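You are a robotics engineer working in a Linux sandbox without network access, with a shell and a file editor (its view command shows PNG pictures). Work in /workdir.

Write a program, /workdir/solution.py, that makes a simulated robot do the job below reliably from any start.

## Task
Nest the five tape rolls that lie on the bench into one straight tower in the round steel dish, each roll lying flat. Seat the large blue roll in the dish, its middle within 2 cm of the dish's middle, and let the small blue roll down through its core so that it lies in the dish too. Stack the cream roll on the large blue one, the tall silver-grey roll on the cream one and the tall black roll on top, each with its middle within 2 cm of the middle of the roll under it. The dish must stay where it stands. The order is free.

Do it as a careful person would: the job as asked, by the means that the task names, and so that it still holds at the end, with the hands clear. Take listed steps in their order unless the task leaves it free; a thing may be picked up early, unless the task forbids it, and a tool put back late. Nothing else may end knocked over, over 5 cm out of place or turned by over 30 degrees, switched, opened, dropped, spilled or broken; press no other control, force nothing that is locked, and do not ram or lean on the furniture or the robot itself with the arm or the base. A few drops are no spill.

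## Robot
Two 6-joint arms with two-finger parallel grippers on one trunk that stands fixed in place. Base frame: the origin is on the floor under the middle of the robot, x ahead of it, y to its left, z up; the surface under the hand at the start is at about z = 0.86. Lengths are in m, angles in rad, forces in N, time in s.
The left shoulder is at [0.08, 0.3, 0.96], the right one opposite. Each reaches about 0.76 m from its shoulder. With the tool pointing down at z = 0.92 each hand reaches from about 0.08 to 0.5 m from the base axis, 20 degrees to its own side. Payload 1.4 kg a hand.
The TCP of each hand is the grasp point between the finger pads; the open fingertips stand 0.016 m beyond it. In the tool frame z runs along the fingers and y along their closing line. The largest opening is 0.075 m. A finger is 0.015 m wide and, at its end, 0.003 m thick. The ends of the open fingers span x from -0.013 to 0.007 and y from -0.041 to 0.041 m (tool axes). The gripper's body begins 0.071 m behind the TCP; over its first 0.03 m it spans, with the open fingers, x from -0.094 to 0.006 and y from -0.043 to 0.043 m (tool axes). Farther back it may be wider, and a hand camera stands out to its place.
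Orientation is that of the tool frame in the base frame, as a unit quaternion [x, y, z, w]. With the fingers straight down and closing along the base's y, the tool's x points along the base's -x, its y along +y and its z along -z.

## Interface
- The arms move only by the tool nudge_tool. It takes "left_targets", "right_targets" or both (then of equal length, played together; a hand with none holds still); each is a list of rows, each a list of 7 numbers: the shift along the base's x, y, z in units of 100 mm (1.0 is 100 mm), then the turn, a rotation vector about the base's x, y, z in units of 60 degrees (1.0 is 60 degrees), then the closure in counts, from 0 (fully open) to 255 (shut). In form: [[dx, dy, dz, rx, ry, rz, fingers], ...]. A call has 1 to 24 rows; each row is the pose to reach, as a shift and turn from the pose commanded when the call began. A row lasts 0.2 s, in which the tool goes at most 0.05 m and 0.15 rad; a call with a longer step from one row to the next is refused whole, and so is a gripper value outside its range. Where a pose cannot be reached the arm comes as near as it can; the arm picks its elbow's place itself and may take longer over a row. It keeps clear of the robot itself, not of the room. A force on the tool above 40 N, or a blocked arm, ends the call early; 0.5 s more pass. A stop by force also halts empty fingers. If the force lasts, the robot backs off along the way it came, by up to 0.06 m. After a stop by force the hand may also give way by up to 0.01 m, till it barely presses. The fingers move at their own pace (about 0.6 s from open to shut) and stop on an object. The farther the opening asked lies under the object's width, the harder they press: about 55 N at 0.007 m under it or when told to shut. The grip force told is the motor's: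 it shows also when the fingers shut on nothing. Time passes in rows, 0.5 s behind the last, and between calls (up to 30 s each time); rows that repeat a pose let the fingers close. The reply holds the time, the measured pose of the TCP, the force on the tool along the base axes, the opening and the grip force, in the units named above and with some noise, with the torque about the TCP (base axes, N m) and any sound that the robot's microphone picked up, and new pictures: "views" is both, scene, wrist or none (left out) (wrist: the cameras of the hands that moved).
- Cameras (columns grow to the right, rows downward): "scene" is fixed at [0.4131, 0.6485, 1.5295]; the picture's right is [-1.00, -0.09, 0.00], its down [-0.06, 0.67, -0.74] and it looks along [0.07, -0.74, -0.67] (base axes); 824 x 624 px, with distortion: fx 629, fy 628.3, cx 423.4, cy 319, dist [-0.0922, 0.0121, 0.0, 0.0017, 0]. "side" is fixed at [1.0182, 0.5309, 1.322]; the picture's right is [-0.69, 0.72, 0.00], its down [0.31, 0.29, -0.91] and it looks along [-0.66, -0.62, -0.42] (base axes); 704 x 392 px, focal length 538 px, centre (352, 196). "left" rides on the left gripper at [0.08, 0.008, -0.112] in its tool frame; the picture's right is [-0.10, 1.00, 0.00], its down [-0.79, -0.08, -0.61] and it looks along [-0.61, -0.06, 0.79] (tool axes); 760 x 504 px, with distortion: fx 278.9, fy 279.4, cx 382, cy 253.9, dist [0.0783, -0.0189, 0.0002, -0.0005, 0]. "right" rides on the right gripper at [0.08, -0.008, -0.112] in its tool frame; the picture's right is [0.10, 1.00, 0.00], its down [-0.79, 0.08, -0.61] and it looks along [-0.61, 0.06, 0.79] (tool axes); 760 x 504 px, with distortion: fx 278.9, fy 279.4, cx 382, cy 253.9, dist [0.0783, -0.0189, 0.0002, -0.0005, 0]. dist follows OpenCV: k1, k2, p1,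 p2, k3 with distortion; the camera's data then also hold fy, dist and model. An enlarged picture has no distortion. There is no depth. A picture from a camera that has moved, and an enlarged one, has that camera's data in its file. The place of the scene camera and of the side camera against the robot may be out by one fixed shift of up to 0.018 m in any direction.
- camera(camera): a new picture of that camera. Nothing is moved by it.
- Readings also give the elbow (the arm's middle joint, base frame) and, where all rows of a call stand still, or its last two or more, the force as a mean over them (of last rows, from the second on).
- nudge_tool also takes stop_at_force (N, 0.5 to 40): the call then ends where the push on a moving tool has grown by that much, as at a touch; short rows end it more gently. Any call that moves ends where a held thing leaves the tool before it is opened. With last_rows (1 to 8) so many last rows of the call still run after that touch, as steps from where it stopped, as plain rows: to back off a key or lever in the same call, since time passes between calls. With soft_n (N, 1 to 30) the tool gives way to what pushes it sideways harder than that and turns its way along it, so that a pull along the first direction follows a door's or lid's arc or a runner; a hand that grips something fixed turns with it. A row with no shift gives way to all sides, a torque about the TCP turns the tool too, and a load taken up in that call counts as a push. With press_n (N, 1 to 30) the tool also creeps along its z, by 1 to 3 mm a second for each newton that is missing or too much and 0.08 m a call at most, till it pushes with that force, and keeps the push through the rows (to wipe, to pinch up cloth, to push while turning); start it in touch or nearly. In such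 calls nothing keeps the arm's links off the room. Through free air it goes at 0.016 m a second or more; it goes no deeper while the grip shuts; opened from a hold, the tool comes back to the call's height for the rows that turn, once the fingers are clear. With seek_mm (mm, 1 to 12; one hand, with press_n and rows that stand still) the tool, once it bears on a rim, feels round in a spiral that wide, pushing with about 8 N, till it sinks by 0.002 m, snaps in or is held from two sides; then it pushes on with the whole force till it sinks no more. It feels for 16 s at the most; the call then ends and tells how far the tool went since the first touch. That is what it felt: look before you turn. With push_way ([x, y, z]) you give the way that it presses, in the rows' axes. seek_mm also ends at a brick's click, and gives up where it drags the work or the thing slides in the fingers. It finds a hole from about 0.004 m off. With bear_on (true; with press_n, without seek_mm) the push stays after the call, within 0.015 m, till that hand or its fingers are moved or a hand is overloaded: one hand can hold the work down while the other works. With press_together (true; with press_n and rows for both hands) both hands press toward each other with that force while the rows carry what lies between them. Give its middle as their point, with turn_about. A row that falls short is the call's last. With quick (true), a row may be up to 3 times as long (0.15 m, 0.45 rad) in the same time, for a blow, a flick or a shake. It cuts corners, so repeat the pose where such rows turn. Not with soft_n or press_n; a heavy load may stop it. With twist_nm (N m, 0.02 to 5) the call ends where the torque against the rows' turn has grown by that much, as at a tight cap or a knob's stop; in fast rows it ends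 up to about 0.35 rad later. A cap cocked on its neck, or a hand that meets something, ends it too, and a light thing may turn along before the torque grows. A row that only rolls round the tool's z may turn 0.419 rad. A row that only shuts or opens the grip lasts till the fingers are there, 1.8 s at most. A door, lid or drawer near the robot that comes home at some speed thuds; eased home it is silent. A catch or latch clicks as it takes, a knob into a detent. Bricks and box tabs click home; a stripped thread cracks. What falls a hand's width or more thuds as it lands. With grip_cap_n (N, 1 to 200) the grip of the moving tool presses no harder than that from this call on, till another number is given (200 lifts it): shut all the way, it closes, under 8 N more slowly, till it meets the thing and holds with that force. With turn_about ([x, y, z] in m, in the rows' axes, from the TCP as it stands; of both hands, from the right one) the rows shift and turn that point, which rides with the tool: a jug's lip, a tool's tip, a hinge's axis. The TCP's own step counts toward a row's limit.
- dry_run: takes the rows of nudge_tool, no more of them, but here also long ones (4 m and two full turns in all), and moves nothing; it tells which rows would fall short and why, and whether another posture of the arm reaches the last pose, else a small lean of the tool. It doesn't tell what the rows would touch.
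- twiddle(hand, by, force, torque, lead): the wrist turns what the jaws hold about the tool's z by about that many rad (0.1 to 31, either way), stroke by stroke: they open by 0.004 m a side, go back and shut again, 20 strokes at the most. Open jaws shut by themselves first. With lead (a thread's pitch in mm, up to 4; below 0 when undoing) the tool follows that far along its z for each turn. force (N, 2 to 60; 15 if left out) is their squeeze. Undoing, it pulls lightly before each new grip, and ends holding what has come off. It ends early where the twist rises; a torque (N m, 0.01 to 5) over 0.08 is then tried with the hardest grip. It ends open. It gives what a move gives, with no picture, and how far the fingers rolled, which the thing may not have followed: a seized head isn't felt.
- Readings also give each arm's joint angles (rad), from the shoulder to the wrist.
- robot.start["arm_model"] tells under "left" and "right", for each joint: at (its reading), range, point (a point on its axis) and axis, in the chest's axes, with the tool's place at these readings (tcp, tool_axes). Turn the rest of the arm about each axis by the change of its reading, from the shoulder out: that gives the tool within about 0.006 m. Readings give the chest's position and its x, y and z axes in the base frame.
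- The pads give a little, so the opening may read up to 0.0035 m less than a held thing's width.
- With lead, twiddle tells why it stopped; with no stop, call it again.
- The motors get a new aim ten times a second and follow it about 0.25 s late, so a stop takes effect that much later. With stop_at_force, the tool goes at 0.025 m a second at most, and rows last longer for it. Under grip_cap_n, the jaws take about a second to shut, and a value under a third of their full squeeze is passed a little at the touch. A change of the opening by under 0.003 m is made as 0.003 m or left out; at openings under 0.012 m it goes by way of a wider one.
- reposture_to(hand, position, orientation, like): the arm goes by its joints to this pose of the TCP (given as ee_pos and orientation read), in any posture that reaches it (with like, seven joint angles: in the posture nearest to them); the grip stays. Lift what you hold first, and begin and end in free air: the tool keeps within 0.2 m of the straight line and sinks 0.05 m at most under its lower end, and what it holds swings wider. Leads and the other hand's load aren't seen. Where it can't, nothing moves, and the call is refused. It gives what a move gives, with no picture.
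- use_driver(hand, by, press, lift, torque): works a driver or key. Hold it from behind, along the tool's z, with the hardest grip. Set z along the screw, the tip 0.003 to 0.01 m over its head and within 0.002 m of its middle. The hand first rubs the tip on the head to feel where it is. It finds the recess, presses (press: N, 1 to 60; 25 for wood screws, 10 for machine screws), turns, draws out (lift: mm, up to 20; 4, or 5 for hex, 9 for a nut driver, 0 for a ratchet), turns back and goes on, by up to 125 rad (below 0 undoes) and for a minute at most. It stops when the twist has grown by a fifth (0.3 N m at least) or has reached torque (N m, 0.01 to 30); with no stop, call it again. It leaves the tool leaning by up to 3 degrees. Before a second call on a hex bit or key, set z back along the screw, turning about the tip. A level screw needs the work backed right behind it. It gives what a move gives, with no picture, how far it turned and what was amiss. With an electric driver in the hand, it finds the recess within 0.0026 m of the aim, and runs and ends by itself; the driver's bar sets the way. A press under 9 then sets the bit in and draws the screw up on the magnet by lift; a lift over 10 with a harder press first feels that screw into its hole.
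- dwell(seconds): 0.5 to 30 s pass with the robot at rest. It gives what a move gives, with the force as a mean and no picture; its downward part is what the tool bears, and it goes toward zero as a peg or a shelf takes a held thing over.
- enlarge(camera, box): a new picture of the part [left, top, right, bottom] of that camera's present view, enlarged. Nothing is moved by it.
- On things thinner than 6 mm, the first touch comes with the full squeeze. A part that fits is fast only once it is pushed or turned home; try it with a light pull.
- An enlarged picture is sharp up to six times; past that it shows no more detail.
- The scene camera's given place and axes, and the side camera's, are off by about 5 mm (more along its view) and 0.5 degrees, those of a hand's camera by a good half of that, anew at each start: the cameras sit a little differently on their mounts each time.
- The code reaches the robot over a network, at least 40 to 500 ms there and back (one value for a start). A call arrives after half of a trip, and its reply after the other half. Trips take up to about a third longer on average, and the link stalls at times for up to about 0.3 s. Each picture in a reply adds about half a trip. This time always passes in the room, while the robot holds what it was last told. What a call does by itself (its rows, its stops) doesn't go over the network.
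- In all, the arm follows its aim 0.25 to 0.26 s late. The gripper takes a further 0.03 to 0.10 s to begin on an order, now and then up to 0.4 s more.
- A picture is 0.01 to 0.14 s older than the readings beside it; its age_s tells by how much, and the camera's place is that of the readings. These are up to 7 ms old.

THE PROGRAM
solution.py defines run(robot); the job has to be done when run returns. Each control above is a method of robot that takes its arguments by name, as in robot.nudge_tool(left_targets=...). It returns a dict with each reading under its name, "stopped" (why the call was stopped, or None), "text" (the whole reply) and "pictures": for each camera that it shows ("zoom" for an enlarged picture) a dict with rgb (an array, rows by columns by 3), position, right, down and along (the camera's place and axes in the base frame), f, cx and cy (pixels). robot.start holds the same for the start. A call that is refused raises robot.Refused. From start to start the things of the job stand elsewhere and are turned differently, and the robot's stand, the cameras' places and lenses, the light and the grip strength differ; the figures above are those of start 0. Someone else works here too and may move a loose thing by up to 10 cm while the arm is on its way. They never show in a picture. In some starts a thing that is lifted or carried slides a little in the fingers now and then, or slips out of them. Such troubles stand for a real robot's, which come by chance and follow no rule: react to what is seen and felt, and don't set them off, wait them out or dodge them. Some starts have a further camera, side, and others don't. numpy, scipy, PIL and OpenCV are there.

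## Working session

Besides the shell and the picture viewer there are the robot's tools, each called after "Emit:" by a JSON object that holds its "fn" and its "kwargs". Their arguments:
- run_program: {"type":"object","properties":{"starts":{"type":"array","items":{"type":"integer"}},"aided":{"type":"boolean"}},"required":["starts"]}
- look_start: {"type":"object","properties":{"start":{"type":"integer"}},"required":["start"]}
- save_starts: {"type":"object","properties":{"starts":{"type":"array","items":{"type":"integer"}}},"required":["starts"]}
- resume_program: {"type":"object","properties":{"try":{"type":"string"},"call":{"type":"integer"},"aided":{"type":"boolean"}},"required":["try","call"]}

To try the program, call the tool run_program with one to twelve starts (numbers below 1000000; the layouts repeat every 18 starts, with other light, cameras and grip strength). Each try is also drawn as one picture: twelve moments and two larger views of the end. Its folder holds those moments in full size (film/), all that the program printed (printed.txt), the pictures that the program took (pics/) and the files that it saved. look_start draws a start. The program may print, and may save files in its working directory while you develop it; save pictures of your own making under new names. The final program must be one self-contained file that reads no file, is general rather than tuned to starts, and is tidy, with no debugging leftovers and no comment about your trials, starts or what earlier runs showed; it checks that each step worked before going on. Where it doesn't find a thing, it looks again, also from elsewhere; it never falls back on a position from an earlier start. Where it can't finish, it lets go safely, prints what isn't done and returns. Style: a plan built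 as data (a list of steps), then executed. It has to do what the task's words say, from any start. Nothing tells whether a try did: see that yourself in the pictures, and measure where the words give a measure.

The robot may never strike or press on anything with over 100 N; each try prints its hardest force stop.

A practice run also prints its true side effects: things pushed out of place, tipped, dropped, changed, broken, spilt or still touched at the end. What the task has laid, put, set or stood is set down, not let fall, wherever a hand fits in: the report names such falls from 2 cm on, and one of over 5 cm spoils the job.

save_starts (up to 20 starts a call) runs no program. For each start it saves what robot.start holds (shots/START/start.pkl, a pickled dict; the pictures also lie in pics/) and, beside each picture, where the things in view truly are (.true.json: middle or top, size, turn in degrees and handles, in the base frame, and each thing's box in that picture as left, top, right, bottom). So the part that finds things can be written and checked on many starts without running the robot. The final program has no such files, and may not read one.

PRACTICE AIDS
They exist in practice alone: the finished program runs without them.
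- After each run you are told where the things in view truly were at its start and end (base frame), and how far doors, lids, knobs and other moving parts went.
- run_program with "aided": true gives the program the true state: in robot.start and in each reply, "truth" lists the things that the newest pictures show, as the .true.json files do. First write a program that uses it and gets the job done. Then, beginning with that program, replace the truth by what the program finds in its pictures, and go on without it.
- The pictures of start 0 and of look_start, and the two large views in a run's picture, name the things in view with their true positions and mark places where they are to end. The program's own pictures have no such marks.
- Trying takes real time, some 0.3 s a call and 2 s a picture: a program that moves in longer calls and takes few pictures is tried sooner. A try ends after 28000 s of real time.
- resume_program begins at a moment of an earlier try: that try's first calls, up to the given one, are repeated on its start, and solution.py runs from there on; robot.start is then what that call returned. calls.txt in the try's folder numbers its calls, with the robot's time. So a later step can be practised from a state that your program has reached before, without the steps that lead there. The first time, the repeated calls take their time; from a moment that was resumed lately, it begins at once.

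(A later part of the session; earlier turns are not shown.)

```bash
cd /workdir; wc -l dev/*.py solution.py; cat dev/p1_vision.py
```

```text
    35 dev/ana1.py
    32 dev/ana2.py
    14 dev/ds.py
    34 dev/explib.py
    21 dev/fing.py
    44 dev/geom0.py
    26 dev/geom1.py
    17 dev/kin0.py
    10 dev/mont.py
   467 dev/p1_vision.py
   141 dev/p2_arm.py
   436 dev/p3_job.py
    84 dev/p4_debug.py
    13 dev/t_arm.py
    28 dev/t_nest.py
    13 dev/t_plan.py
    19 dev/t_scene.py
    15 dev/t_scene2.py
    18 dev/t_score.py
    13 dev/t_score2.py
   266 dev/vis.py
  1128 solution.py
  2874 total
"""Nest five tape rolls into one tower in the steel dish.

Things are found by fitting their known circles to the edges in a picture: first
in the fixed cameras, then from close by in the camera of the working hand.  A
roll is pinched by its wall, with the tool pitched forward as far as the reach
demands, and is steered onto its seat by what the hand camera sees of both.
"""
from contextlib import suppress
from copy import copy
from dataclasses import dataclass, replace
from itertools import combinations, product

import cv2
import numpy as np
from scipy.spatial.transform import Rotation as Rot

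UP = np.array([0.0, 0.0, 1.0])
BENCH_Z = 0.86
WORK_AREA = ((0.28, 0.82), (-0.62, 0.62))


# ------------------------------------------------------------------ the things

@dataclass(frozen=True)
class Shape:
    """A roll or the dish.  Colours are ranges relative to the bench's colour."""
    name: str
    radius: float
    height: float
    bore: float             # inner radius, at the bottom
    light: tuple
    warmth: tuple
    core: float = 0.0       # outer radius of a roll's cardboard core
    pinch: float = 0.0      # how deep the fingers take a roll's wall
    flare: float = 0.0      # how much the inner radius grows up to the rim
    foot: float = 0.0       # height of the dish's floor over the bench
    sunk: bool = False      # a roll whose side is hidden in the dish, or the dish with its floor hidden

    @property
    def wall(self):
        return self.radius - self.bore


DISH = Shape("dish", 0.075, 0.029, 0.0635, (-1.5, 0.5), (-0.85, -0.45), flare=0.006, foot=0.013)
BLUE = Shape("large blue roll", 0.056, 0.025, 0.038, (-2.0, 0.3), (-2.2, -1.05), 0.041, 0.016)
SMALL = Shape("small blue roll", 0.031, 0.019, 0.0173, (-2.0, 0.3), (-2.2, -1.05), 0.0204, 0.012)
CREAM = Shape("cream roll", 0.056, 0.025, 0.038, (-0.3, 0.8), (-0.66, -0.45), 0.041, 0.016)
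GREY = Shape("silver-grey roll", 0.0575, 0.048, 0.038, (-0.3, 0.8), (-0.85, -0.6), 0.041, 0.023)
BLACK = Shape("black roll", 0.0575, 0.048, 0.038, (-2.0, -0.25), (-0.95, -0.5), 0.041, 0.023)
THINGS = (DISH, BLUE, SMALL, CREAM, GREY, BLACK)


@dataclass(frozen=True)
class Step:
    """Put a roll on its base, or down inside it onto the dish's floor."""
    roll: Shape
    base: Shape
    inside: bool = False


PLAN = [
    Step(BLUE, DISH, inside=True),
    Step(SMALL, BLUE, inside=True),
    Step(CREAM, BLUE),
    Step(GREY, CREAM),
    Step(BLACK, GREY),
]


class Trouble(Exception):
    """Something didn't go as expected; the step has to be tried afresh."""


# -------------------------------------------------------------------- geometry

def unit(v):
    return v / np.maximum(np.linalg.norm(v, axis=-1, keepdims=True), 1e-9)


def across(v):
    """Length of the level part of a vector."""
    return np.hypot(v[..., 0], v[..., 1])


def turn_onto(a, b):
    """The smallest rotation that takes direction a to direction b."""
    hinge = np.cross(a, b)
    return Rot.from_rotvec(unit(hinge) * np.arctan2(np.linalg.norm(hinge), a @ b))


def spokes(axes, count):
    """Unit vectors evenly round an axis, or round each of many."""
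    axes = axes[..., None, :]
    first = unit(np.cross(axes, [0.6, 0.77, 0.2]))
    angles = np.linspace(0, 2 * np.pi, count, endpoint=False)[:, None]
    return np.cos(angles) * first + np.sin(angles) * np.cross(axes, first)


@dataclass(frozen=True)
class Place:
    """Where a round thing is: the middle of its top, and its axis."""
    top: np.ndarray
    axis: np.ndarray

    @property
    def tilt(self):
        return np.arccos(min(abs(self.axis[2]), 1.0))

    def shifted(self, shift):
        return Place(self.top + shift, self.axis)

    def rims(self, shape):
        """Points round the upper and the lower outer edge."""
        rim = self.top + shape.radius * spokes(self.axis, 24)
        return np.vstack([rim, rim - shape.height * self.axis])


@dataclass(frozen=True)
class Pose:
    """A pose of the tool."""
    position: np.ndarray
    rotation: Rot

    def shifted(self, shift):
        return Pose(self.position + shift, self.rotation)

    def points(self, local):
        return self.position + self.rotation.apply(local)

    def to_base(self, place):
        return Place(self.points(place.top), self.rotation.apply(place.axis))

    def to_tool(self, place):
        back = self.rotation.inv()
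        return Place(back.apply(place.top - self.position), back.apply(place.axis))

    def towards(self, other, share):
        turn = (other.rotation * self.rotation.inv()).as_rotvec()
        return Pose(self.position + share * (other.position - self.position),
                    Rot.from_rotvec(share * turn) * self.rotation)


def pointing(heading, pitch):
    """The tool pitched from straight down toward a heading, its jaws closing level."""
    return Rot.from_euler("ZY", [heading, np.pi - pitch])


def slab(z, xs, ys):
    return [(x, y, z) for x in xs for y in ys]


def hand_parts(gap):
    """Corners of the convex parts of a hand, in the tool frame."""
    parts = []
    for side in (-1, 1):
        face = side * gap / 2
        tip = slab(0.016, (-0.007, 0.006), (face, face + side * 0.003))
        neck = slab(-0.014, (-0.033, 0.006), (face, face + side * 0.008))
        root = slab(-0.062, (-0.09, 0.006), (face, face + side * 0.029))
        parts += [tip + neck, neck + root]
    for near, far, xs, half in ((-0.062, -0.1, (-0.094, 0.006), max(0.047, gap / 2 + 0.029)),
                                (-0.1, -0.16, (-0.075, -0.013), 0.032)):
        parts.append(slab(near, xs, (-half, half)) + slab(far, xs, (-half, half)))
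    return [np.array(part) for part in parts]


def hand_points(gap):
    """Points all over a hand with its camera and wrist, in the tool frame."""
    shares = np.linspace(0, 1, 5)[:, None, None]
    edges = [(part[:4] + shares * (part[4:] - part[:4])).reshape(-1, 3) for part in hand_parts(gap)]
    camera = slab(-0.105, (0.07, 0.088), (-0.02, 0.02)) + slab(-0.125, (0.03, 0.1), (-0.02, 0.02))
    wrist = slab(-0.2, (-0.12, -0.01), (-0.04, 0.04)) + slab(-0.27, (-0.08, 0.0), (-0.04, 0.04))
    return np.vstack(edges + [camera, wrist])


def clearances(points, places):
    """How near the points come to the bench and to the wall of each of the things."""
    nearest = [points[:, 2].min() - BENCH_Z]
    for shape, place in places.items():
        height = (points - place.top) @ place.axis
        radius = np.linalg.norm(points - place.top - height[:, None] * place.axis, axis=1)
        inner = shape.bore + shape.flare * np.clip(1 + height / shape.height, 0, 1)
        beside = np.maximum(inner - radius, radius - shape.radius)
        beyond = np.maximum(height, -height - shape.height - shape.foot)
        nearest.append(np.maximum(beside, beyond).min())
    return np.array(nearest)


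# ---------------------------------------------------------------------- vision

RIM, CORE, BORE, WALL, FLOOR = range(5)


class View:
    """A picture with its camera, its tones (light, warmth) and its edges."""
    BINS = 8

    def __init__(self, picture, shrink=1, bench=None):
        self.origin = np.array(picture["position"], float)
        self.axes = np.array([picture[k] for k in ("right", "down", "along")], float)
        self.focal = np.array([picture["f"], picture.get("fy", picture["f"])]) / shrink
        self.centre = np.array([picture["cx"], picture["cy"]]) / shrink - 0.5
        self.dist = np.array(picture.get("dist", np.zeros(5)), float)
        rgb = cv2.resize(picture["rgb"].astype(np.float32), None, fx=1 / shrink, fy=1 / shrink,
                         interpolation=cv2.INTER_AREA)
        red, green, blue = cv2.split(np.log(cv2.GaussianBlur(rgb, (0, 0), 0.7) + 20))
        self.tone = cv2.merge([(red + green + blue) / 3, red - blue])
        self.size = np.array(red.shape[::-1])
        self.hidden = np.zeros(red.shape, np.uint8)
        self.bench = self.bench_tone() if bench is None else bench
        self.edge_gaps = self.distances_to_edges()

    def bench_tone(self):
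        tones = self.tone[::4, ::4].reshape(-1, 2)
        warm = tones[tones[:, 1] > np.percentile(tones[:, 1], 97) - 0.25]
        return np.array([np.percentile(warm[:, 0], 65), np.median(warm[:, 1])])

    def distances_to_edges(self):
        """For each of a few directions, how far a pixel is from an edge that runs that way."""
        dx, dy = (cv2.Sobel(self.tone, cv2.CV_32F, *order) * 125 for order in ((1, 0), (0, 1)))
        by_warmth = np.diff(dx ** 2 + dy ** 2)[..., 0] > 0
        dx, dy = (np.where(by_warmth, d[..., 1], d[..., 0]) for d in (dx, dy))
        edges = cv2.Canny(dx.astype(np.int16), dy.astype(np.int16), 18, 36, L2gradient=True) > 0
        way = np.arctan2(dy, dx) / np.pi * self.BINS + self.BINS / 2
        blanks = [~edges | (np.abs((way - k) % self.BINS - self.BINS / 2) > 0.95) for k in range(self.BINS)]
        return np.array([cv2.distanceTransform(b.astype(np.uint8), cv2.DIST_L2, 3) for b in blanks])

    def carry(self, old, new):
        """Move the camera as if it rode on a tool that goes from one pose to another."""
        turn = new.rotation * old.rotation.inv()
        self.origin, self.axes = new.position + turn.apply(self.origin - old.position), turn.apply(self.axes)

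    def project(self, points):
        local = (points - self.origin) @ self.axes.T
        x, y = np.moveaxis(local[..., :2] / np.maximum(local[..., 2:], 1e-3), -1, 0)
        k1, k2, p1, p2, k3 = self.dist
        r2 = np.minimum(x * x + y * y, 3.0)
        gain = 1 + r2 * (k1 + r2 * (k2 + r2 * k3)) + 2 * (p1 * y + p2 * x)
        return np.stack([x * gain + p2 * r2, y * gain + p1 * r2], -1) * self.focal + self.centre

    def pixels(self, uv):
        """Whole columns and rows, and whether the picture has a clear sight of each."""
        inside = ((uv > 2) & (uv < self.size - 3)).all(-1)
        u, v = np.moveaxis(np.rint(np.clip(uv, 0, self.size - 1)).astype(int), -1, 0)
        return u, v, inside & (self.hidden[v, u] == 0)

    def at_height(self, point, z):
        """The point slid along the line of sight to a height."""
        return self.origin + (point - self.origin) * (z - self.origin[2]) / (point - self.origin)[2]

    def tones_along(self, uv, ways, steps):
        u, v = np.moveaxis(uv[:, None] + steps[:, None] * ways[:, None], -1, 0).astype(np.float32)
        return cv2.remap(self.tone, u, v, cv2.INTER_LINEAR, borderMode=cv2.BORDER_REPLICATE)

    def without(self, bodies):
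        """The view with what lies behind some convex bodies masked out."""
        view = copy(self)
        view.hidden = self.hidden.copy()
        for corners in bodies:
            hull = cv2.convexHull(np.clip(self.project(corners), -3000, 3000).astype(np.int32))
            cv2.fillConvexPoly(view.hidden, hull, 1)
            cv2.polylines(view.hidden, [hull], True, 1, 9)
        return view


@dataclass(frozen=True)
class Outline:
    """Samples of a shape's edges, for each of many places."""
    points: np.ndarray
    pixels: np.ndarray
    normals: np.ndarray     # in the picture
    lengths: np.ndarray     # in the picture, of the piece that a sample stands for
    kinds: np.ndarray
    facing: np.ndarray      # whether the shape itself lets the camera see it

    def __getitem__(self, index):
        return Outline(*(values[index] for values in vars(self).values()))


def outline(view, shape, tops, axes, count):
    tops, axes = tops[:, None], axes[:, None]
    rise = ((view.origin - tops) * axes).sum(-1, keepdims=True)
    level = view.origin - tops - rise * axes
    away = np.linalg.norm(level, axis=-1, keepdims=True)
    front = unit(level + 1e-9)
    side = np.cross(axes, front)
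    near = np.arccos(shape.radius / np.maximum(away, shape.radius))
    full = np.linspace(-np.pi, np.pi, count, endpoint=False)[None, :, None]

    def arc(radius, drop, angles, kind, facing):
        radial = radius * (np.cos(angles) * front + np.sin(angles) * side)
        pitch = np.ptp(angles, axis=1, keepdims=True) / max(angles.shape[1] - 1, 1)
        return tops + radial - drop * axes, np.cross(axes, radial) * pitch, kind, facing

    parts = [arc(shape.radius, 0, full, RIM, (rise > 0.04 * away) | (np.abs(full) < near))]
    if shape.core:
        parts += [arc(r, 0, full, kind, rise > 0.12 * away) for r, kind in ((shape.core, CORE), (shape.bore, BORE))]
    elif not shape.sunk:
        share = shape.height / np.maximum(rise + shape.height, shape.height)
        exits = np.abs((1 - share) * shape.bore * np.exp(1j * full) + share * away)
        parts.append(arc(shape.bore, shape.height, full, FLOOR, exits < shape.bore + shape.flare))
    if shape.core and not shape.sunk:
        angles = np.linspace(-0.95, 0.95, count // 2)[None, :, None] * near
        parts.append(arc(shape.radius, shape.height, angles, WALL, near > 0.3))
        drops = np.linspace(0.15, 0.85, max(2, round(count * shape.height / 0.4)))[None, :, None] * shape.height
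        for sign in (-1, 1):
            points = arc(shape.radius, drops, sign * near, WALL, None)[0]
            parts.append((points, sign * axes * shape.height / drops.size, WALL, near > 0.6))
    points = np.concatenate([p for p, _, _, _ in parts], 1)
    pieces = np.concatenate([np.broadcast_to(t, p.shape) for p, t, _, _ in parts], 1)
    kinds = np.concatenate([np.full(p.shape[:2], k) for p, _, k, _ in parts], 1)
    facing = np.concatenate([np.broadcast_to(f[..., 0], p.shape[:2]) for p, _, _, f in parts], 1)
    pixels = view.project(points)
    along = (view.project(points + 0.01 * pieces) - pixels) / 0.01
    return Outline(points, pixels, unit(along)[..., ::-1] * [-1, 1], across(along), kinds, facing)


def colour_match(view, shape, tops, axes):
    """How much of the top face has the shape's colour; full marks where it isn't in sight."""
    ring = tops[:, None] + spokes(axes, 16) * (max(shape.core, shape.bore) + shape.radius) / 2
    u, v, shown = view.pixels(view.project(ring))
    shown &= (unit(view.origin - tops) * axes).sum(-1, keepdims=True) > 0.15
    tone = view.tone[v, u] - view.bench
    low, high = np.array([shape.light, shape.warmth]).T
    miss = np.maximum(np.maximum(low - tone, tone - high), 0) / [0.3, 0.12]
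    return ((np.exp(-0.5 * (miss ** 2).sum(-1)) * shown).sum(1) + 0.5) / (shown.sum(1) + 0.5)


def rough_match(view, shape, tops, axes, slack):
    """How well each of many places explains the picture, edges counting within slack pixels."""
    scores = []
    for k in range(0, len(tops), 2000):
        some = tops[k:k + 2000], axes[k:k + 2000]
        line = outline(view, shape, *some, 24)
        u, v, clear = view.pixels(line.pixels)
        ways = np.rint(np.arctan2(line.normals[..., 1], line.normals[..., 0]) / np.pi * view.BINS).astype(int)
        shown = line.facing & clear
        hits = np.exp(-0.5 * (view.edge_gaps[ways % view.BINS, v, u] / slack) ** 2) * shown
        edges = hits.sum(1) / (0.7 * shown.sum(1) + 0.3 * shown.shape[1])
        scores.append(edges * (0.5 + colour_match(view, shape, *some)))
    return np.concatenate(scores)


def edge_offsets(view, shape, line, reach):
    """How far along its normal each outline point is from a fitting edge, and whether there is one."""
    steps = np.arange(-reach - 1, reach + 1.01, 0.5)
    profile = view.tones_along(line.pixels, line.normals, steps)
    light, warmth = np.moveaxis(profile[:, 2:] - profile[:, :-2], -1, 0)
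    cooler = np.maximum(-warmth, 0)
    strength = np.select([line.kinds[:, None] == CORE, line.kinds[:, None] == BORE],
                         [np.hypot(np.maximum(-light, 0) * (shape.light[0] < -1), cooler),
                          np.hypot(np.maximum(light, 0), cooler * (light > -0.02))],
                         np.hypot(light, warmth))
    steps, middle = steps[2:-2], strength[:, 1:-1]
    peaks = (middle >= strength[:, :-2]) & (middle > strength[:, 2:]) & (middle > 0.015)
    best = (peaks * middle / (middle + 0.06) * np.exp(-(steps / reach) ** 2)).argmax(1)
    rows = np.arange(len(best))
    a, b, c = (strength[rows, best + k] for k in range(3))
    return steps[best] + 0.25 * (a - c) / np.minimum(a - 2 * b + c, -1e-6), peaks[rows, best]


@dataclass(frozen=True)
class Fit:
    place: Place
    edges: float    # share of the outline in sight that lies on edges
    colour: float
    length: float   # of the outline in sight, in radii

    @property
    def merit(self):
        return (self.edges - 0.45) * self.length * (0.5 + self.colour) / 1.5

    @property
    def sure(self):
        return self.edges > 0.67 and self.merit > 0.6


def judge(view, shape, place):
    """How well a shape at a place explains the picture: the tone should change across its outline, not along it."""
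    line = outline(view, shape, place.top[None], place.axis[None], 96)[0]
    line = line[line.facing & view.pixels(line.pixels)[2]]
    if len(line.pixels) < 20:
        return Fit(place, 0.0, 0.0, 0.0)
    over, along = ((np.diff(view.tones_along(line.pixels, way, np.array([-0.5, 0.5])), axis=1) ** 2).sum((1, 2))
                   for way in (line.normals, line.normals[:, ::-1] * [-1, 1]))
    edges = np.average(over / (over + 8 * along + 0.015 ** 2), weights=line.lengths)
    length = line.lengths.sum() * ((place.top - view.origin) @ view.axes[2]) / view.focal[0] / shape.radius
    return Fit(place, edges, colour_match(view, shape, place.top[None], place.axis[None])[0], length)


def refine(view, shape, start, expected, spread, lean):
    """Pull the outline onto the picture's edges, by robust least squares held near what is expected."""
    top, axis = start.top, start.axis
    stiffness = 1 / np.r_[spread * np.ones(3), lean, lean] ** 2
    for reach in (4, 3, 2, 2, 1.5):
        line = outline(view, shape, top[None], axis[None], 96)[0]
        line = line[line.facing & view.pixels(line.pixels)[2]]
        if len(line.pixels) < 20:
            break
        offsets, found = edge_offsets(view, shape, line, reach)
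        hinges = spokes(axis, 4)[:2]
        motions = list(np.eye(3)) + [np.cross(hinge, line.points - top) for hinge in hinges]
        jacobian = np.stack([((view.project(line.points + 1e-5 * motion) - line.pixels) * line.normals).sum(1) / 1e-5
                             for motion in motions], 1)
        pull = np.r_[expected.top - top, hinges @ np.cross(axis, expected.axis)]
        step = np.zeros(5)
        for scale in reach / np.array([1, 2, 3, 3]):
            weights = 0.15 * found / (scale + (offsets - jacobian @ step) ** 2 / scale) ** 2
            step = np.linalg.solve(jacobian.T @ (jacobian * weights[:, None]) + np.diag(stiffness),
                                   jacobian.T @ (weights * offsets) + stiffness * pull)
        top, axis = top + step[:3], Rot.from_rotvec(step[3:] @ hinges).apply(axis)
    return judge(view, shape, Place(top, axis))


def leaders(tops, scores, count, apart, share=1):
    """The best-scoring candidates, with no more than share of them close together."""
    chosen = []
    for k in np.argsort(-scores)[:1000]:
        if len(chosen) < count and (np.linalg.norm(tops[chosen] - tops[k], axis=1) < apart).sum() < share:
            chosen.append(k)
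    return chosen


def locate(view, shape, expected, spread, lean):
    """Search for a shape within spread (m) and lean (rad) of where it is expected."""
    rng = np.random.default_rng(0)
    count = int(np.clip(4e6 * np.max(spread) ** 2 * max(1, 12 * lean), 300, 60000))
    tops = expected.top + rng.uniform(-1, 1, (count, 3)) * spread
    axes = unit(expected.axis + rng.uniform(-1, 1, (count, 3)) * lean)
    distance = np.linalg.norm(expected.top - view.origin)
    pixel = distance / view.focal[0]
    for slack in (6, 4, 2.5):
        best = leaders(tops, rough_match(view, shape, tops, axes, slack), 30, 0.4 * shape.radius, 10)
        noise = rng.normal(size=(3, len(best), 40, 3)) * (np.arange(40) > 0)[:, None]
        stride = 0.6 * slack * pixel
        depth = min(stride * distance / shape.radius, np.min(spread) / 2)
        sight = unit(tops[best, None] - view.origin)
        tops = (tops[best, None] + stride * noise[0] + depth * noise[1, ..., :1] * sight).reshape(-1, 3)
        axes = unit(axes[best, None] + min(stride / shape.radius, lean / 3) * noise[2]).reshape(-1, 3)
    best = leaders(tops, rough_match(view, shape, tops, axes, 1.5), 4, 3 * pixel)
    starts = [expected] + [Place(tops[k], axes[k]) for k in best]
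    return max((refine(view, shape, start, expected, spread, lean) for start in starts), key=lambda fit: fit.merit)


def scan_bench(view, shape):
    """The likeliest places of a shape that lies flat anywhere on the bench, the best first."""
    x, y = np.meshgrid(*(np.arange(low, high, 0.006) for low, high in WORK_AREA))
    tops = np.column_stack([x.ravel(), y.ravel(), np.full(x.size, BENCH_Z + shape.foot + shape.height)])
    axes = np.tile(UP, (len(tops), 1))
    keep = (colour_match(view, shape, tops, axes) > 0.3) & view.pixels(view.project(tops))[2]
    if not keep.any():
        return []
    tops = tops[keep]
    starts = [Place(tops[k], UP) for k in leaders(tops, rough_match(view, shape, tops, axes[keep], 2), 6, 0.02)]
    return sorted((refine(view, shape, start, start, 0.012, 0.02) for start in starts), key=lambda fit: -fit.merit)


def assign(view, shapes, taken):
    """Share out the likely places on the bench among the shapes, so that none overlaps another or one taken."""
    def merit(fits):
        places = [*taken.items(), *((shape, fit.place) for shape, fit in zip(shapes, fits) if fit)]
        clash = any(across(p.top - q.top) < a.radius + b.radius - 0.02 and b not in taken
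                    for (a, p), (b, q) in combinations(places, 2))
        return -1 if clash else sum(fit.merit - 0.5 for fit in fits if fit)

    best = max(product(*(scan_bench(view, shape)[:3] + [None] for shape in shapes)), key=merit)
    return {shape: fit.place for shape, fit in zip(shapes, best) if fit}
```

```bash
cd /workdir; cat dev/p2_arm.py; cat dev/p4_debug.py
```

```text
# -------------------------------------------------------------------- the arms

FULL_GAP = 0.075


class Arm:
    """One arm.  Its pose is the reading, put right by what its camera has seen of things on the map."""

    def __init__(self, robot, name):
        self.robot, self.name = robot, name
        self.twist = Rot.identity()     # from the tool as read to the tool as it is
        self.bias = np.zeros(3)         # from the map to the readings
        self.oriented = False           # whether it has learnt these two
        self.closure = 0
        self.roll = self.hold = None    # what it carries, and where that is in the tool frame
        self.take_readings(robot.start)
        joints = np.array(robot.start["arm_model"][name]["point"]) + robot.start["chest position"]
        self.base = joints[0] * [1, 1, 0]
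        self.shoulder = across(joints[1] - joints[0]), joints[1][2]
        self.links = np.linalg.norm(joints[3] - joints[1]), np.linalg.norm(joints[4] - joints[3])

    def take_readings(self, reply):
        self.reading = Pose(np.array(reply[f"{self.name}_ee_pos"]), Rot.from_quat(reply[f"{self.name}_orientation"]))
        self.gap = reply[f"{self.name}_finger_gap"]

    @property
    def pose(self):
        return Pose(self.reading.position - self.bias, self.reading.rotation * self.twist)

    @property
    def load(self):
        """The place of the carried roll."""
        return self.pose.to_base(self.hold)

    @property
    def pinching(self):
        return self.gap > 0.005

    def heading(self, point):
        return np.arctan2(*(point - self.base)[1::-1])

    def spare_reach(self, pose):
        """How far a pose is within the arm's reach (m); an angle to a joint's end counts a tenth."""
        tool = (pose.rotation * self.twist.inv()).as_matrix()
        wrist = pose.position + self.bias + tool @ [-0.044, 0, -0.1663] - self.base
        ahead = unit(wrist * [1, 1, 0])
        forward, upward = tool[:, 2] @ ahead, tool[2, 2]
        droop = np.pi - np.arctan2(forward, -upward)
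        out = across(wrist) - 0.074 * np.sin(droop) - self.shoulder[0]
        up = wrist[2] - 0.074 * np.cos(droop) - self.shoulder[1]
        upper, fore = self.links
        span = np.hypot(out, up)
        forearm = np.arctan2(out, up) + np.arccos(np.clip((span ** 2 + fore ** 2 - upper ** 2) / (2 * span * fore), -1, 1))
        roll = np.arccos(np.clip(tool[:, 0] @ (np.cos(droop) * ahead - np.sin(droop) * UP), -1, 1))
        angles = 1.77 - (droop - forearm), 1.29 + (droop - forearm), 2.05 - roll, np.hypot(forward, upward) - 0.2
        return min(upper + fore - span, span - 0.15, 0.1 * min(angles))

    def within_reach(self, pose):
        """The pose, drawn back toward the shoulder if it is too far off."""
        back = unit((self.base - pose.position) * [1, 1, 0]) * 0.002
        for _ in range(40):
            if self.spare_reach(pose) > 0.003 or self.spare_reach(pose.shifted(back)) < self.spare_reach(pose):
                break
            pose = pose.shifted(back)
        return pose

    def follow(self, poses, pace=0.03, look=False):
        """Move through the poses, by pace (m) a row at most; with look, return the hand camera's view."""
        path = [self.pose]
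        for pose in poses:
            last = path[-1]
            rows = max(np.linalg.norm(pose.position - last.position) / pace,
                       (pose.rotation * last.rotation.inv()).magnitude() / min(0.12, 6 * pace))
            rows = max(1, int(np.ceil(rows)))
            path += [last.towards(pose, k / rows) for k in range(1, rows + 1)]
        path[-1:] = [path[-2].towards(path[-1], share) for share in (0.6, 0.9, 1, 1)]
        for k in range(0, len(path) - 1, 24):
            start, last_call = path[k], k + 25 >= len(path)
            rows = [[*map(float, (pose.position - start.position) * 10),
                     *map(float, (pose.rotation * start.rotation.inv()).as_rotvec() * 3 / np.pi), self.closure]
                    for pose in path[k + 1:k + 25]]
            reply = self.robot.nudge_tool(**{f"{self.name}_targets": rows},
                                          views="wrist" if look and last_call else "none")
            self.take_readings(reply)
            if reply["stopped"]:
                raise Trouble(f"the {self.name} arm was stopped: {reply['stopped']}")
            if self.roll and not self.pinching:
                raise Trouble(f"the {self.roll.name} left the fingers")
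        return self.view(reply["pictures"][self.name]) if look else None

    def move(self, pose, pace=0.012):
        """A short, slow move, as far as the reach allows; returns the hand camera's view."""
        return self.follow([self.within_reach(pose)], pace, look=True)

    def set_gap(self, gap):
        self.closure = int(np.clip(round(255 * (1 - gap / FULL_GAP)), 0, 255))
        self.follow([self.pose] * 2)

    def view(self, picture):
        view = View(picture)
        view.carry(self.reading, self.pose)
        return view.without([self.pose.points(part) for part in hand_parts(self.gap)])

    def level_by(self, view, place):
        """Learn the tool's true lean from a thing that lies level; puts the view and the thing's place right."""
        before = self.pose
        self.twist = self.reading.rotation.inv() * turn_onto(place.axis, UP) * before.rotation
        view.carry(before, self.pose)
        return Place(self.pose.to_base(before.to_tool(place)).top, UP)

    def body(self):
        """Points all over the hand and its load, in the tool frame."""
        points = hand_points(self.gap)
        return np.vstack([points, self.hold.rims(self.roll)]) if self.roll else points


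def wall_pinch(roll, pitch, side):
    """Where a roll is in the tool frame when the fingers, at that pitch, pinch its wall squarely."""
    sin, cos = np.sin(pitch), np.cos(pitch)
    corner = 0.016 * sin - 0.006 * cos
    back = corner - roll.pinch * np.tan(pitch)
    front = corner + 0.012 * cos + max(roll.pinch - 0.012 * sin, 0) * max(np.tan(np.radians(42) - pitch), 0)
    inner = np.sqrt(max(roll.bore ** 2 - ((front - back) / 2) ** 2, 0))
    top = np.array([(front + back) / 2, side * (roll.radius + inner) / 2, roll.pinch - 0.016 * cos - 0.006 * sin])
    return Pose(np.zeros(3), pointing(0, pitch)).to_tool(Place(top, UP))


def pose_for(hold, place, heading):
    """The tool's pose, facing a heading, at which what it holds comes to a place."""
    rotation = turn_onto(hold.axis, -UP)
    facing = np.cross(rotation.apply([0, 1, 0]), UP)
    rotation = Rot.from_euler("ZY", [heading, np.pi]) * Rot.from_euler("z", -np.arctan2(facing[1], facing[0])) * rotation
    rotation = turn_onto(UP, place.axis) * rotation
    return Pose(place.top - rotation.apply(hold.top), rotation)


def slantwise(pose):
    """The direction between straight up and back along the fingers."""
    return unit(1.5 * UP - pose.rotation.apply(UP))


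# ======================= DEBUG WRAPPER (not in the final file) =======================
import pickle as _pk, time as _tm, traceback as _tb, os as _os
np.set_printoptions(suppress=True, precision=1, linewidth=220)
_ORDER = [BLUE, DISH, SMALL, CREAM, GREY, BLACK]
_D = dict(truth={}, n=0, calls=0, t=0.0)
_LOGF = []
def _log(*a):
    _LOGF.append('%d ' % _D['calls'] + ' '.join(str(x) for x in a))
def _mm(v): return '[' + ' '.join('%.0f' % x for x in np.atleast_1d(v) * 1000) + ']'
def _key(shape): return shape.name.split()[0][:5]
class _Proxy:
    def __init__(s, robot):
        s._r = robot; s.start = robot.start; s.Refused = robot.Refused; s._note(robot.start)
    def _note(s, r):
        _D['t'] = r.get('t', _D['t'])
        for t in r.get('truth') or []:
            sz = t.get('size', [0, 0, 0]); nm = t['name']
            if nm in ('masking tape', 'screw dish', 'insulating tape', 'duct tape'):
                _D.setdefault('seen', []).append(t)
        if r.get('truth'):
            _D['truth'] = [t for t in r['truth'] if t['name'] in ('masking tape', 'screw dish', 'insulating tape', 'duct tape')]
    def __getattr__(s, k):
        f = getattr(s._r, k)
        def call(**kw):
            r = f(**kw); _D['calls'] += 1; s._note(r)
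            for h in ('left', 'right'):
                if h + '_targets' in kw:
                    row = kw[h + '_targets'][-1]; p = np.array(r[h + '_ee_pos'])
                    moved = p - _D.get(h, np.array(s.start[h + '_ee_pos']))
                    notes = [l for l in r['text'].split('\n') if not l.startswith(('left_', 'right_', 'chest', 't:')) and 'allow a turn' not in l and 'picture' not in l.lower()]
                    _log('  move', h[0], len(kw[h + '_targets']), 'ask', _mm(np.array(row[:3]) / 10), 'got', _mm(moved), 'z%.0f' % (p[2] * 1000), 'F%.0f' % np.linalg.norm(r[h + '_force']), 'gap %.1f/%d' % (r[h + '_finger_gap'] * 1000, row[6]), r['stopped'] or '', ' '.join(notes)[:200])
                    _D[h] = p
            return r
        return call
def _true_of(shape, near):
    nm = {'large': 'masking tape', 'cream': 'masking tape', 'dish': 'screw dish', 'small': 'insulating tape'}.get(_key(shape), 'duct tape')
    c = [t for t in _D['truth'] if t['name'] == nm] if _D['truth'] else []
    if not c: return None
    tops = [np.array(t['centre']) + [0, 0, (shape.height + shape.foot) / 2] for t in c]
    k = int(np.argmin([np.linalg.norm(p - near) for p in tops]))
    return tops[k], c[k]['tilt']
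_locate, _Vinit = locate, View.__init__
def _vinit(self, picture, shrink=1, bench=None):
    _Vinit(self, picture, shrink, bench); self._rgb = cv2.resize(picture['rgb'], tuple(int(v) for v in self.size), interpolation=cv2.INTER_AREA)
View.__init__ = _vinit
def locate(view, shape, expected, spread, lean, *a, **k):
    t0 = _tm.process_time(); fit = _locate(view, shape, expected, spread, lean, *a, **k); _D['n'] += 1
    tr = _true_of(shape, fit.place.top)
    _log('  fit#%d' % _D['n'], _key(shape) + ('*' if shape.sunk else ''), 'e%.2f c%.1f m%.1f' % (fit.edges, fit.colour, fit.merit), 'OK' if fit.sure else 'NO', 'd', _mm(fit.place.top - expected.top), 'ax', np.degrees(fit.place.axis[:2]),
         ('err %s T%s t%s' % (_mm(fit.place.top - tr[0]), _mm(tr[0]), tr[1])) if tr else '')
    im = view._rgb[:, :, ::-1].copy(); im[view.hidden > 0] = im[view.hidden > 0] // 2 + np.uint8([0, 0, 20])
    L = outline(view, shape, fit.place.top[None], fit.place.axis[None], 64)[0]; uv, seen = L.pixels, L.facing
    for u in uv[seen & view.pixels(uv)[2]]: cv2.circle(im, (int(round(u[0])), int(round(u[1]))), 1, (0, 255, 0) if fit.sure else (0, 0, 255), -1)
    _os.makedirs('fits', exist_ok=True); cv2.imwrite('fits/%03d.jpg' % _D['n'], im, [1, 88])
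    v = copy(view); v.edge_gaps = v.tone = None
    _pk.dump(dict(rgb=cv2.imencode('.png', view._rgb)[1], hidden=cv2.imencode('.png', view.hidden)[1], origin=view.origin, axes=view.axes, focal=view.focal, centre=view.centre, dist=view.dist, bench=view.bench,
                  shape=shape.name, sunk=shape.sunk, expected=(expected.top, expected.axis), spread=spread, lean=lean, fit=(fit.place.top, fit.place.axis, fit.edges, fit.colour, fit.length), true=tr), open('fits/%03d.pkl' % _D['n'], 'wb')) if _SAVE else None
    return fit
_SAVE = False
def _wrap(cls, name):
    f = getattr(cls, name)
    def g(self, *a, **k):
        if name not in ('sight_load', 'park'): _log(name.upper(), *[(_key(x) if isinstance(x, Shape) else _key(x.roll) if isinstance(x, Step) else x.name if isinstance(x, Arm) else round(float(x), 4) if isinstance(x, float) else '') for x in a])
        r = f(self, *a, **k)
        if name == 'choose_hold' and r: _log('   ->', r[0].name, 'pitch %.0f' % np.degrees(np.arccos(-r[1].axis[2])), 'hold', _mm(r[1].top))
        if name == 'take_bearings': _log('   -> bias', _mm(a[0].bias), 'twist', np.degrees(a[0].twist.as_rotvec()))
        if name == 'sight_load': _LOGF[-1] += ' hold %s %s' % (_mm(a[0].hold.top), np.degrees([np.arctan2(-a[0].hold.axis[0], -a[0].hold.axis[2]), a[0].hold.axis[1]]))
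        if name == 'survey': _log('   ->', {_key(s): _mm(p.top) for s, p in self.places.items()})
        return r
    setattr(cls, name, g)
for _n in ('survey', 'take_bearings', 'choose_hold', 'pick', 'put', 'let_down', 'release', 'park', 'sight_load', 'clear_hands', 'put_down', 'set_aside'):
    if hasattr(Job, _n): _wrap(Job, _n)
_Tinit = Trouble.__init__
def _tinit(self, *a): _Tinit(self, *a); _log('TROUBLE', *a)
Trouble.__init__ = _tinit
_run = run
def run(robot):
    try:
        _run(_Proxy(robot))
    except Exception:
        _log(_tb.format_exc()); print(_tb.format_exc()[-700:])
    open('log.txt', 'w').write('\n'.join(_LOGF) + '\n')
```

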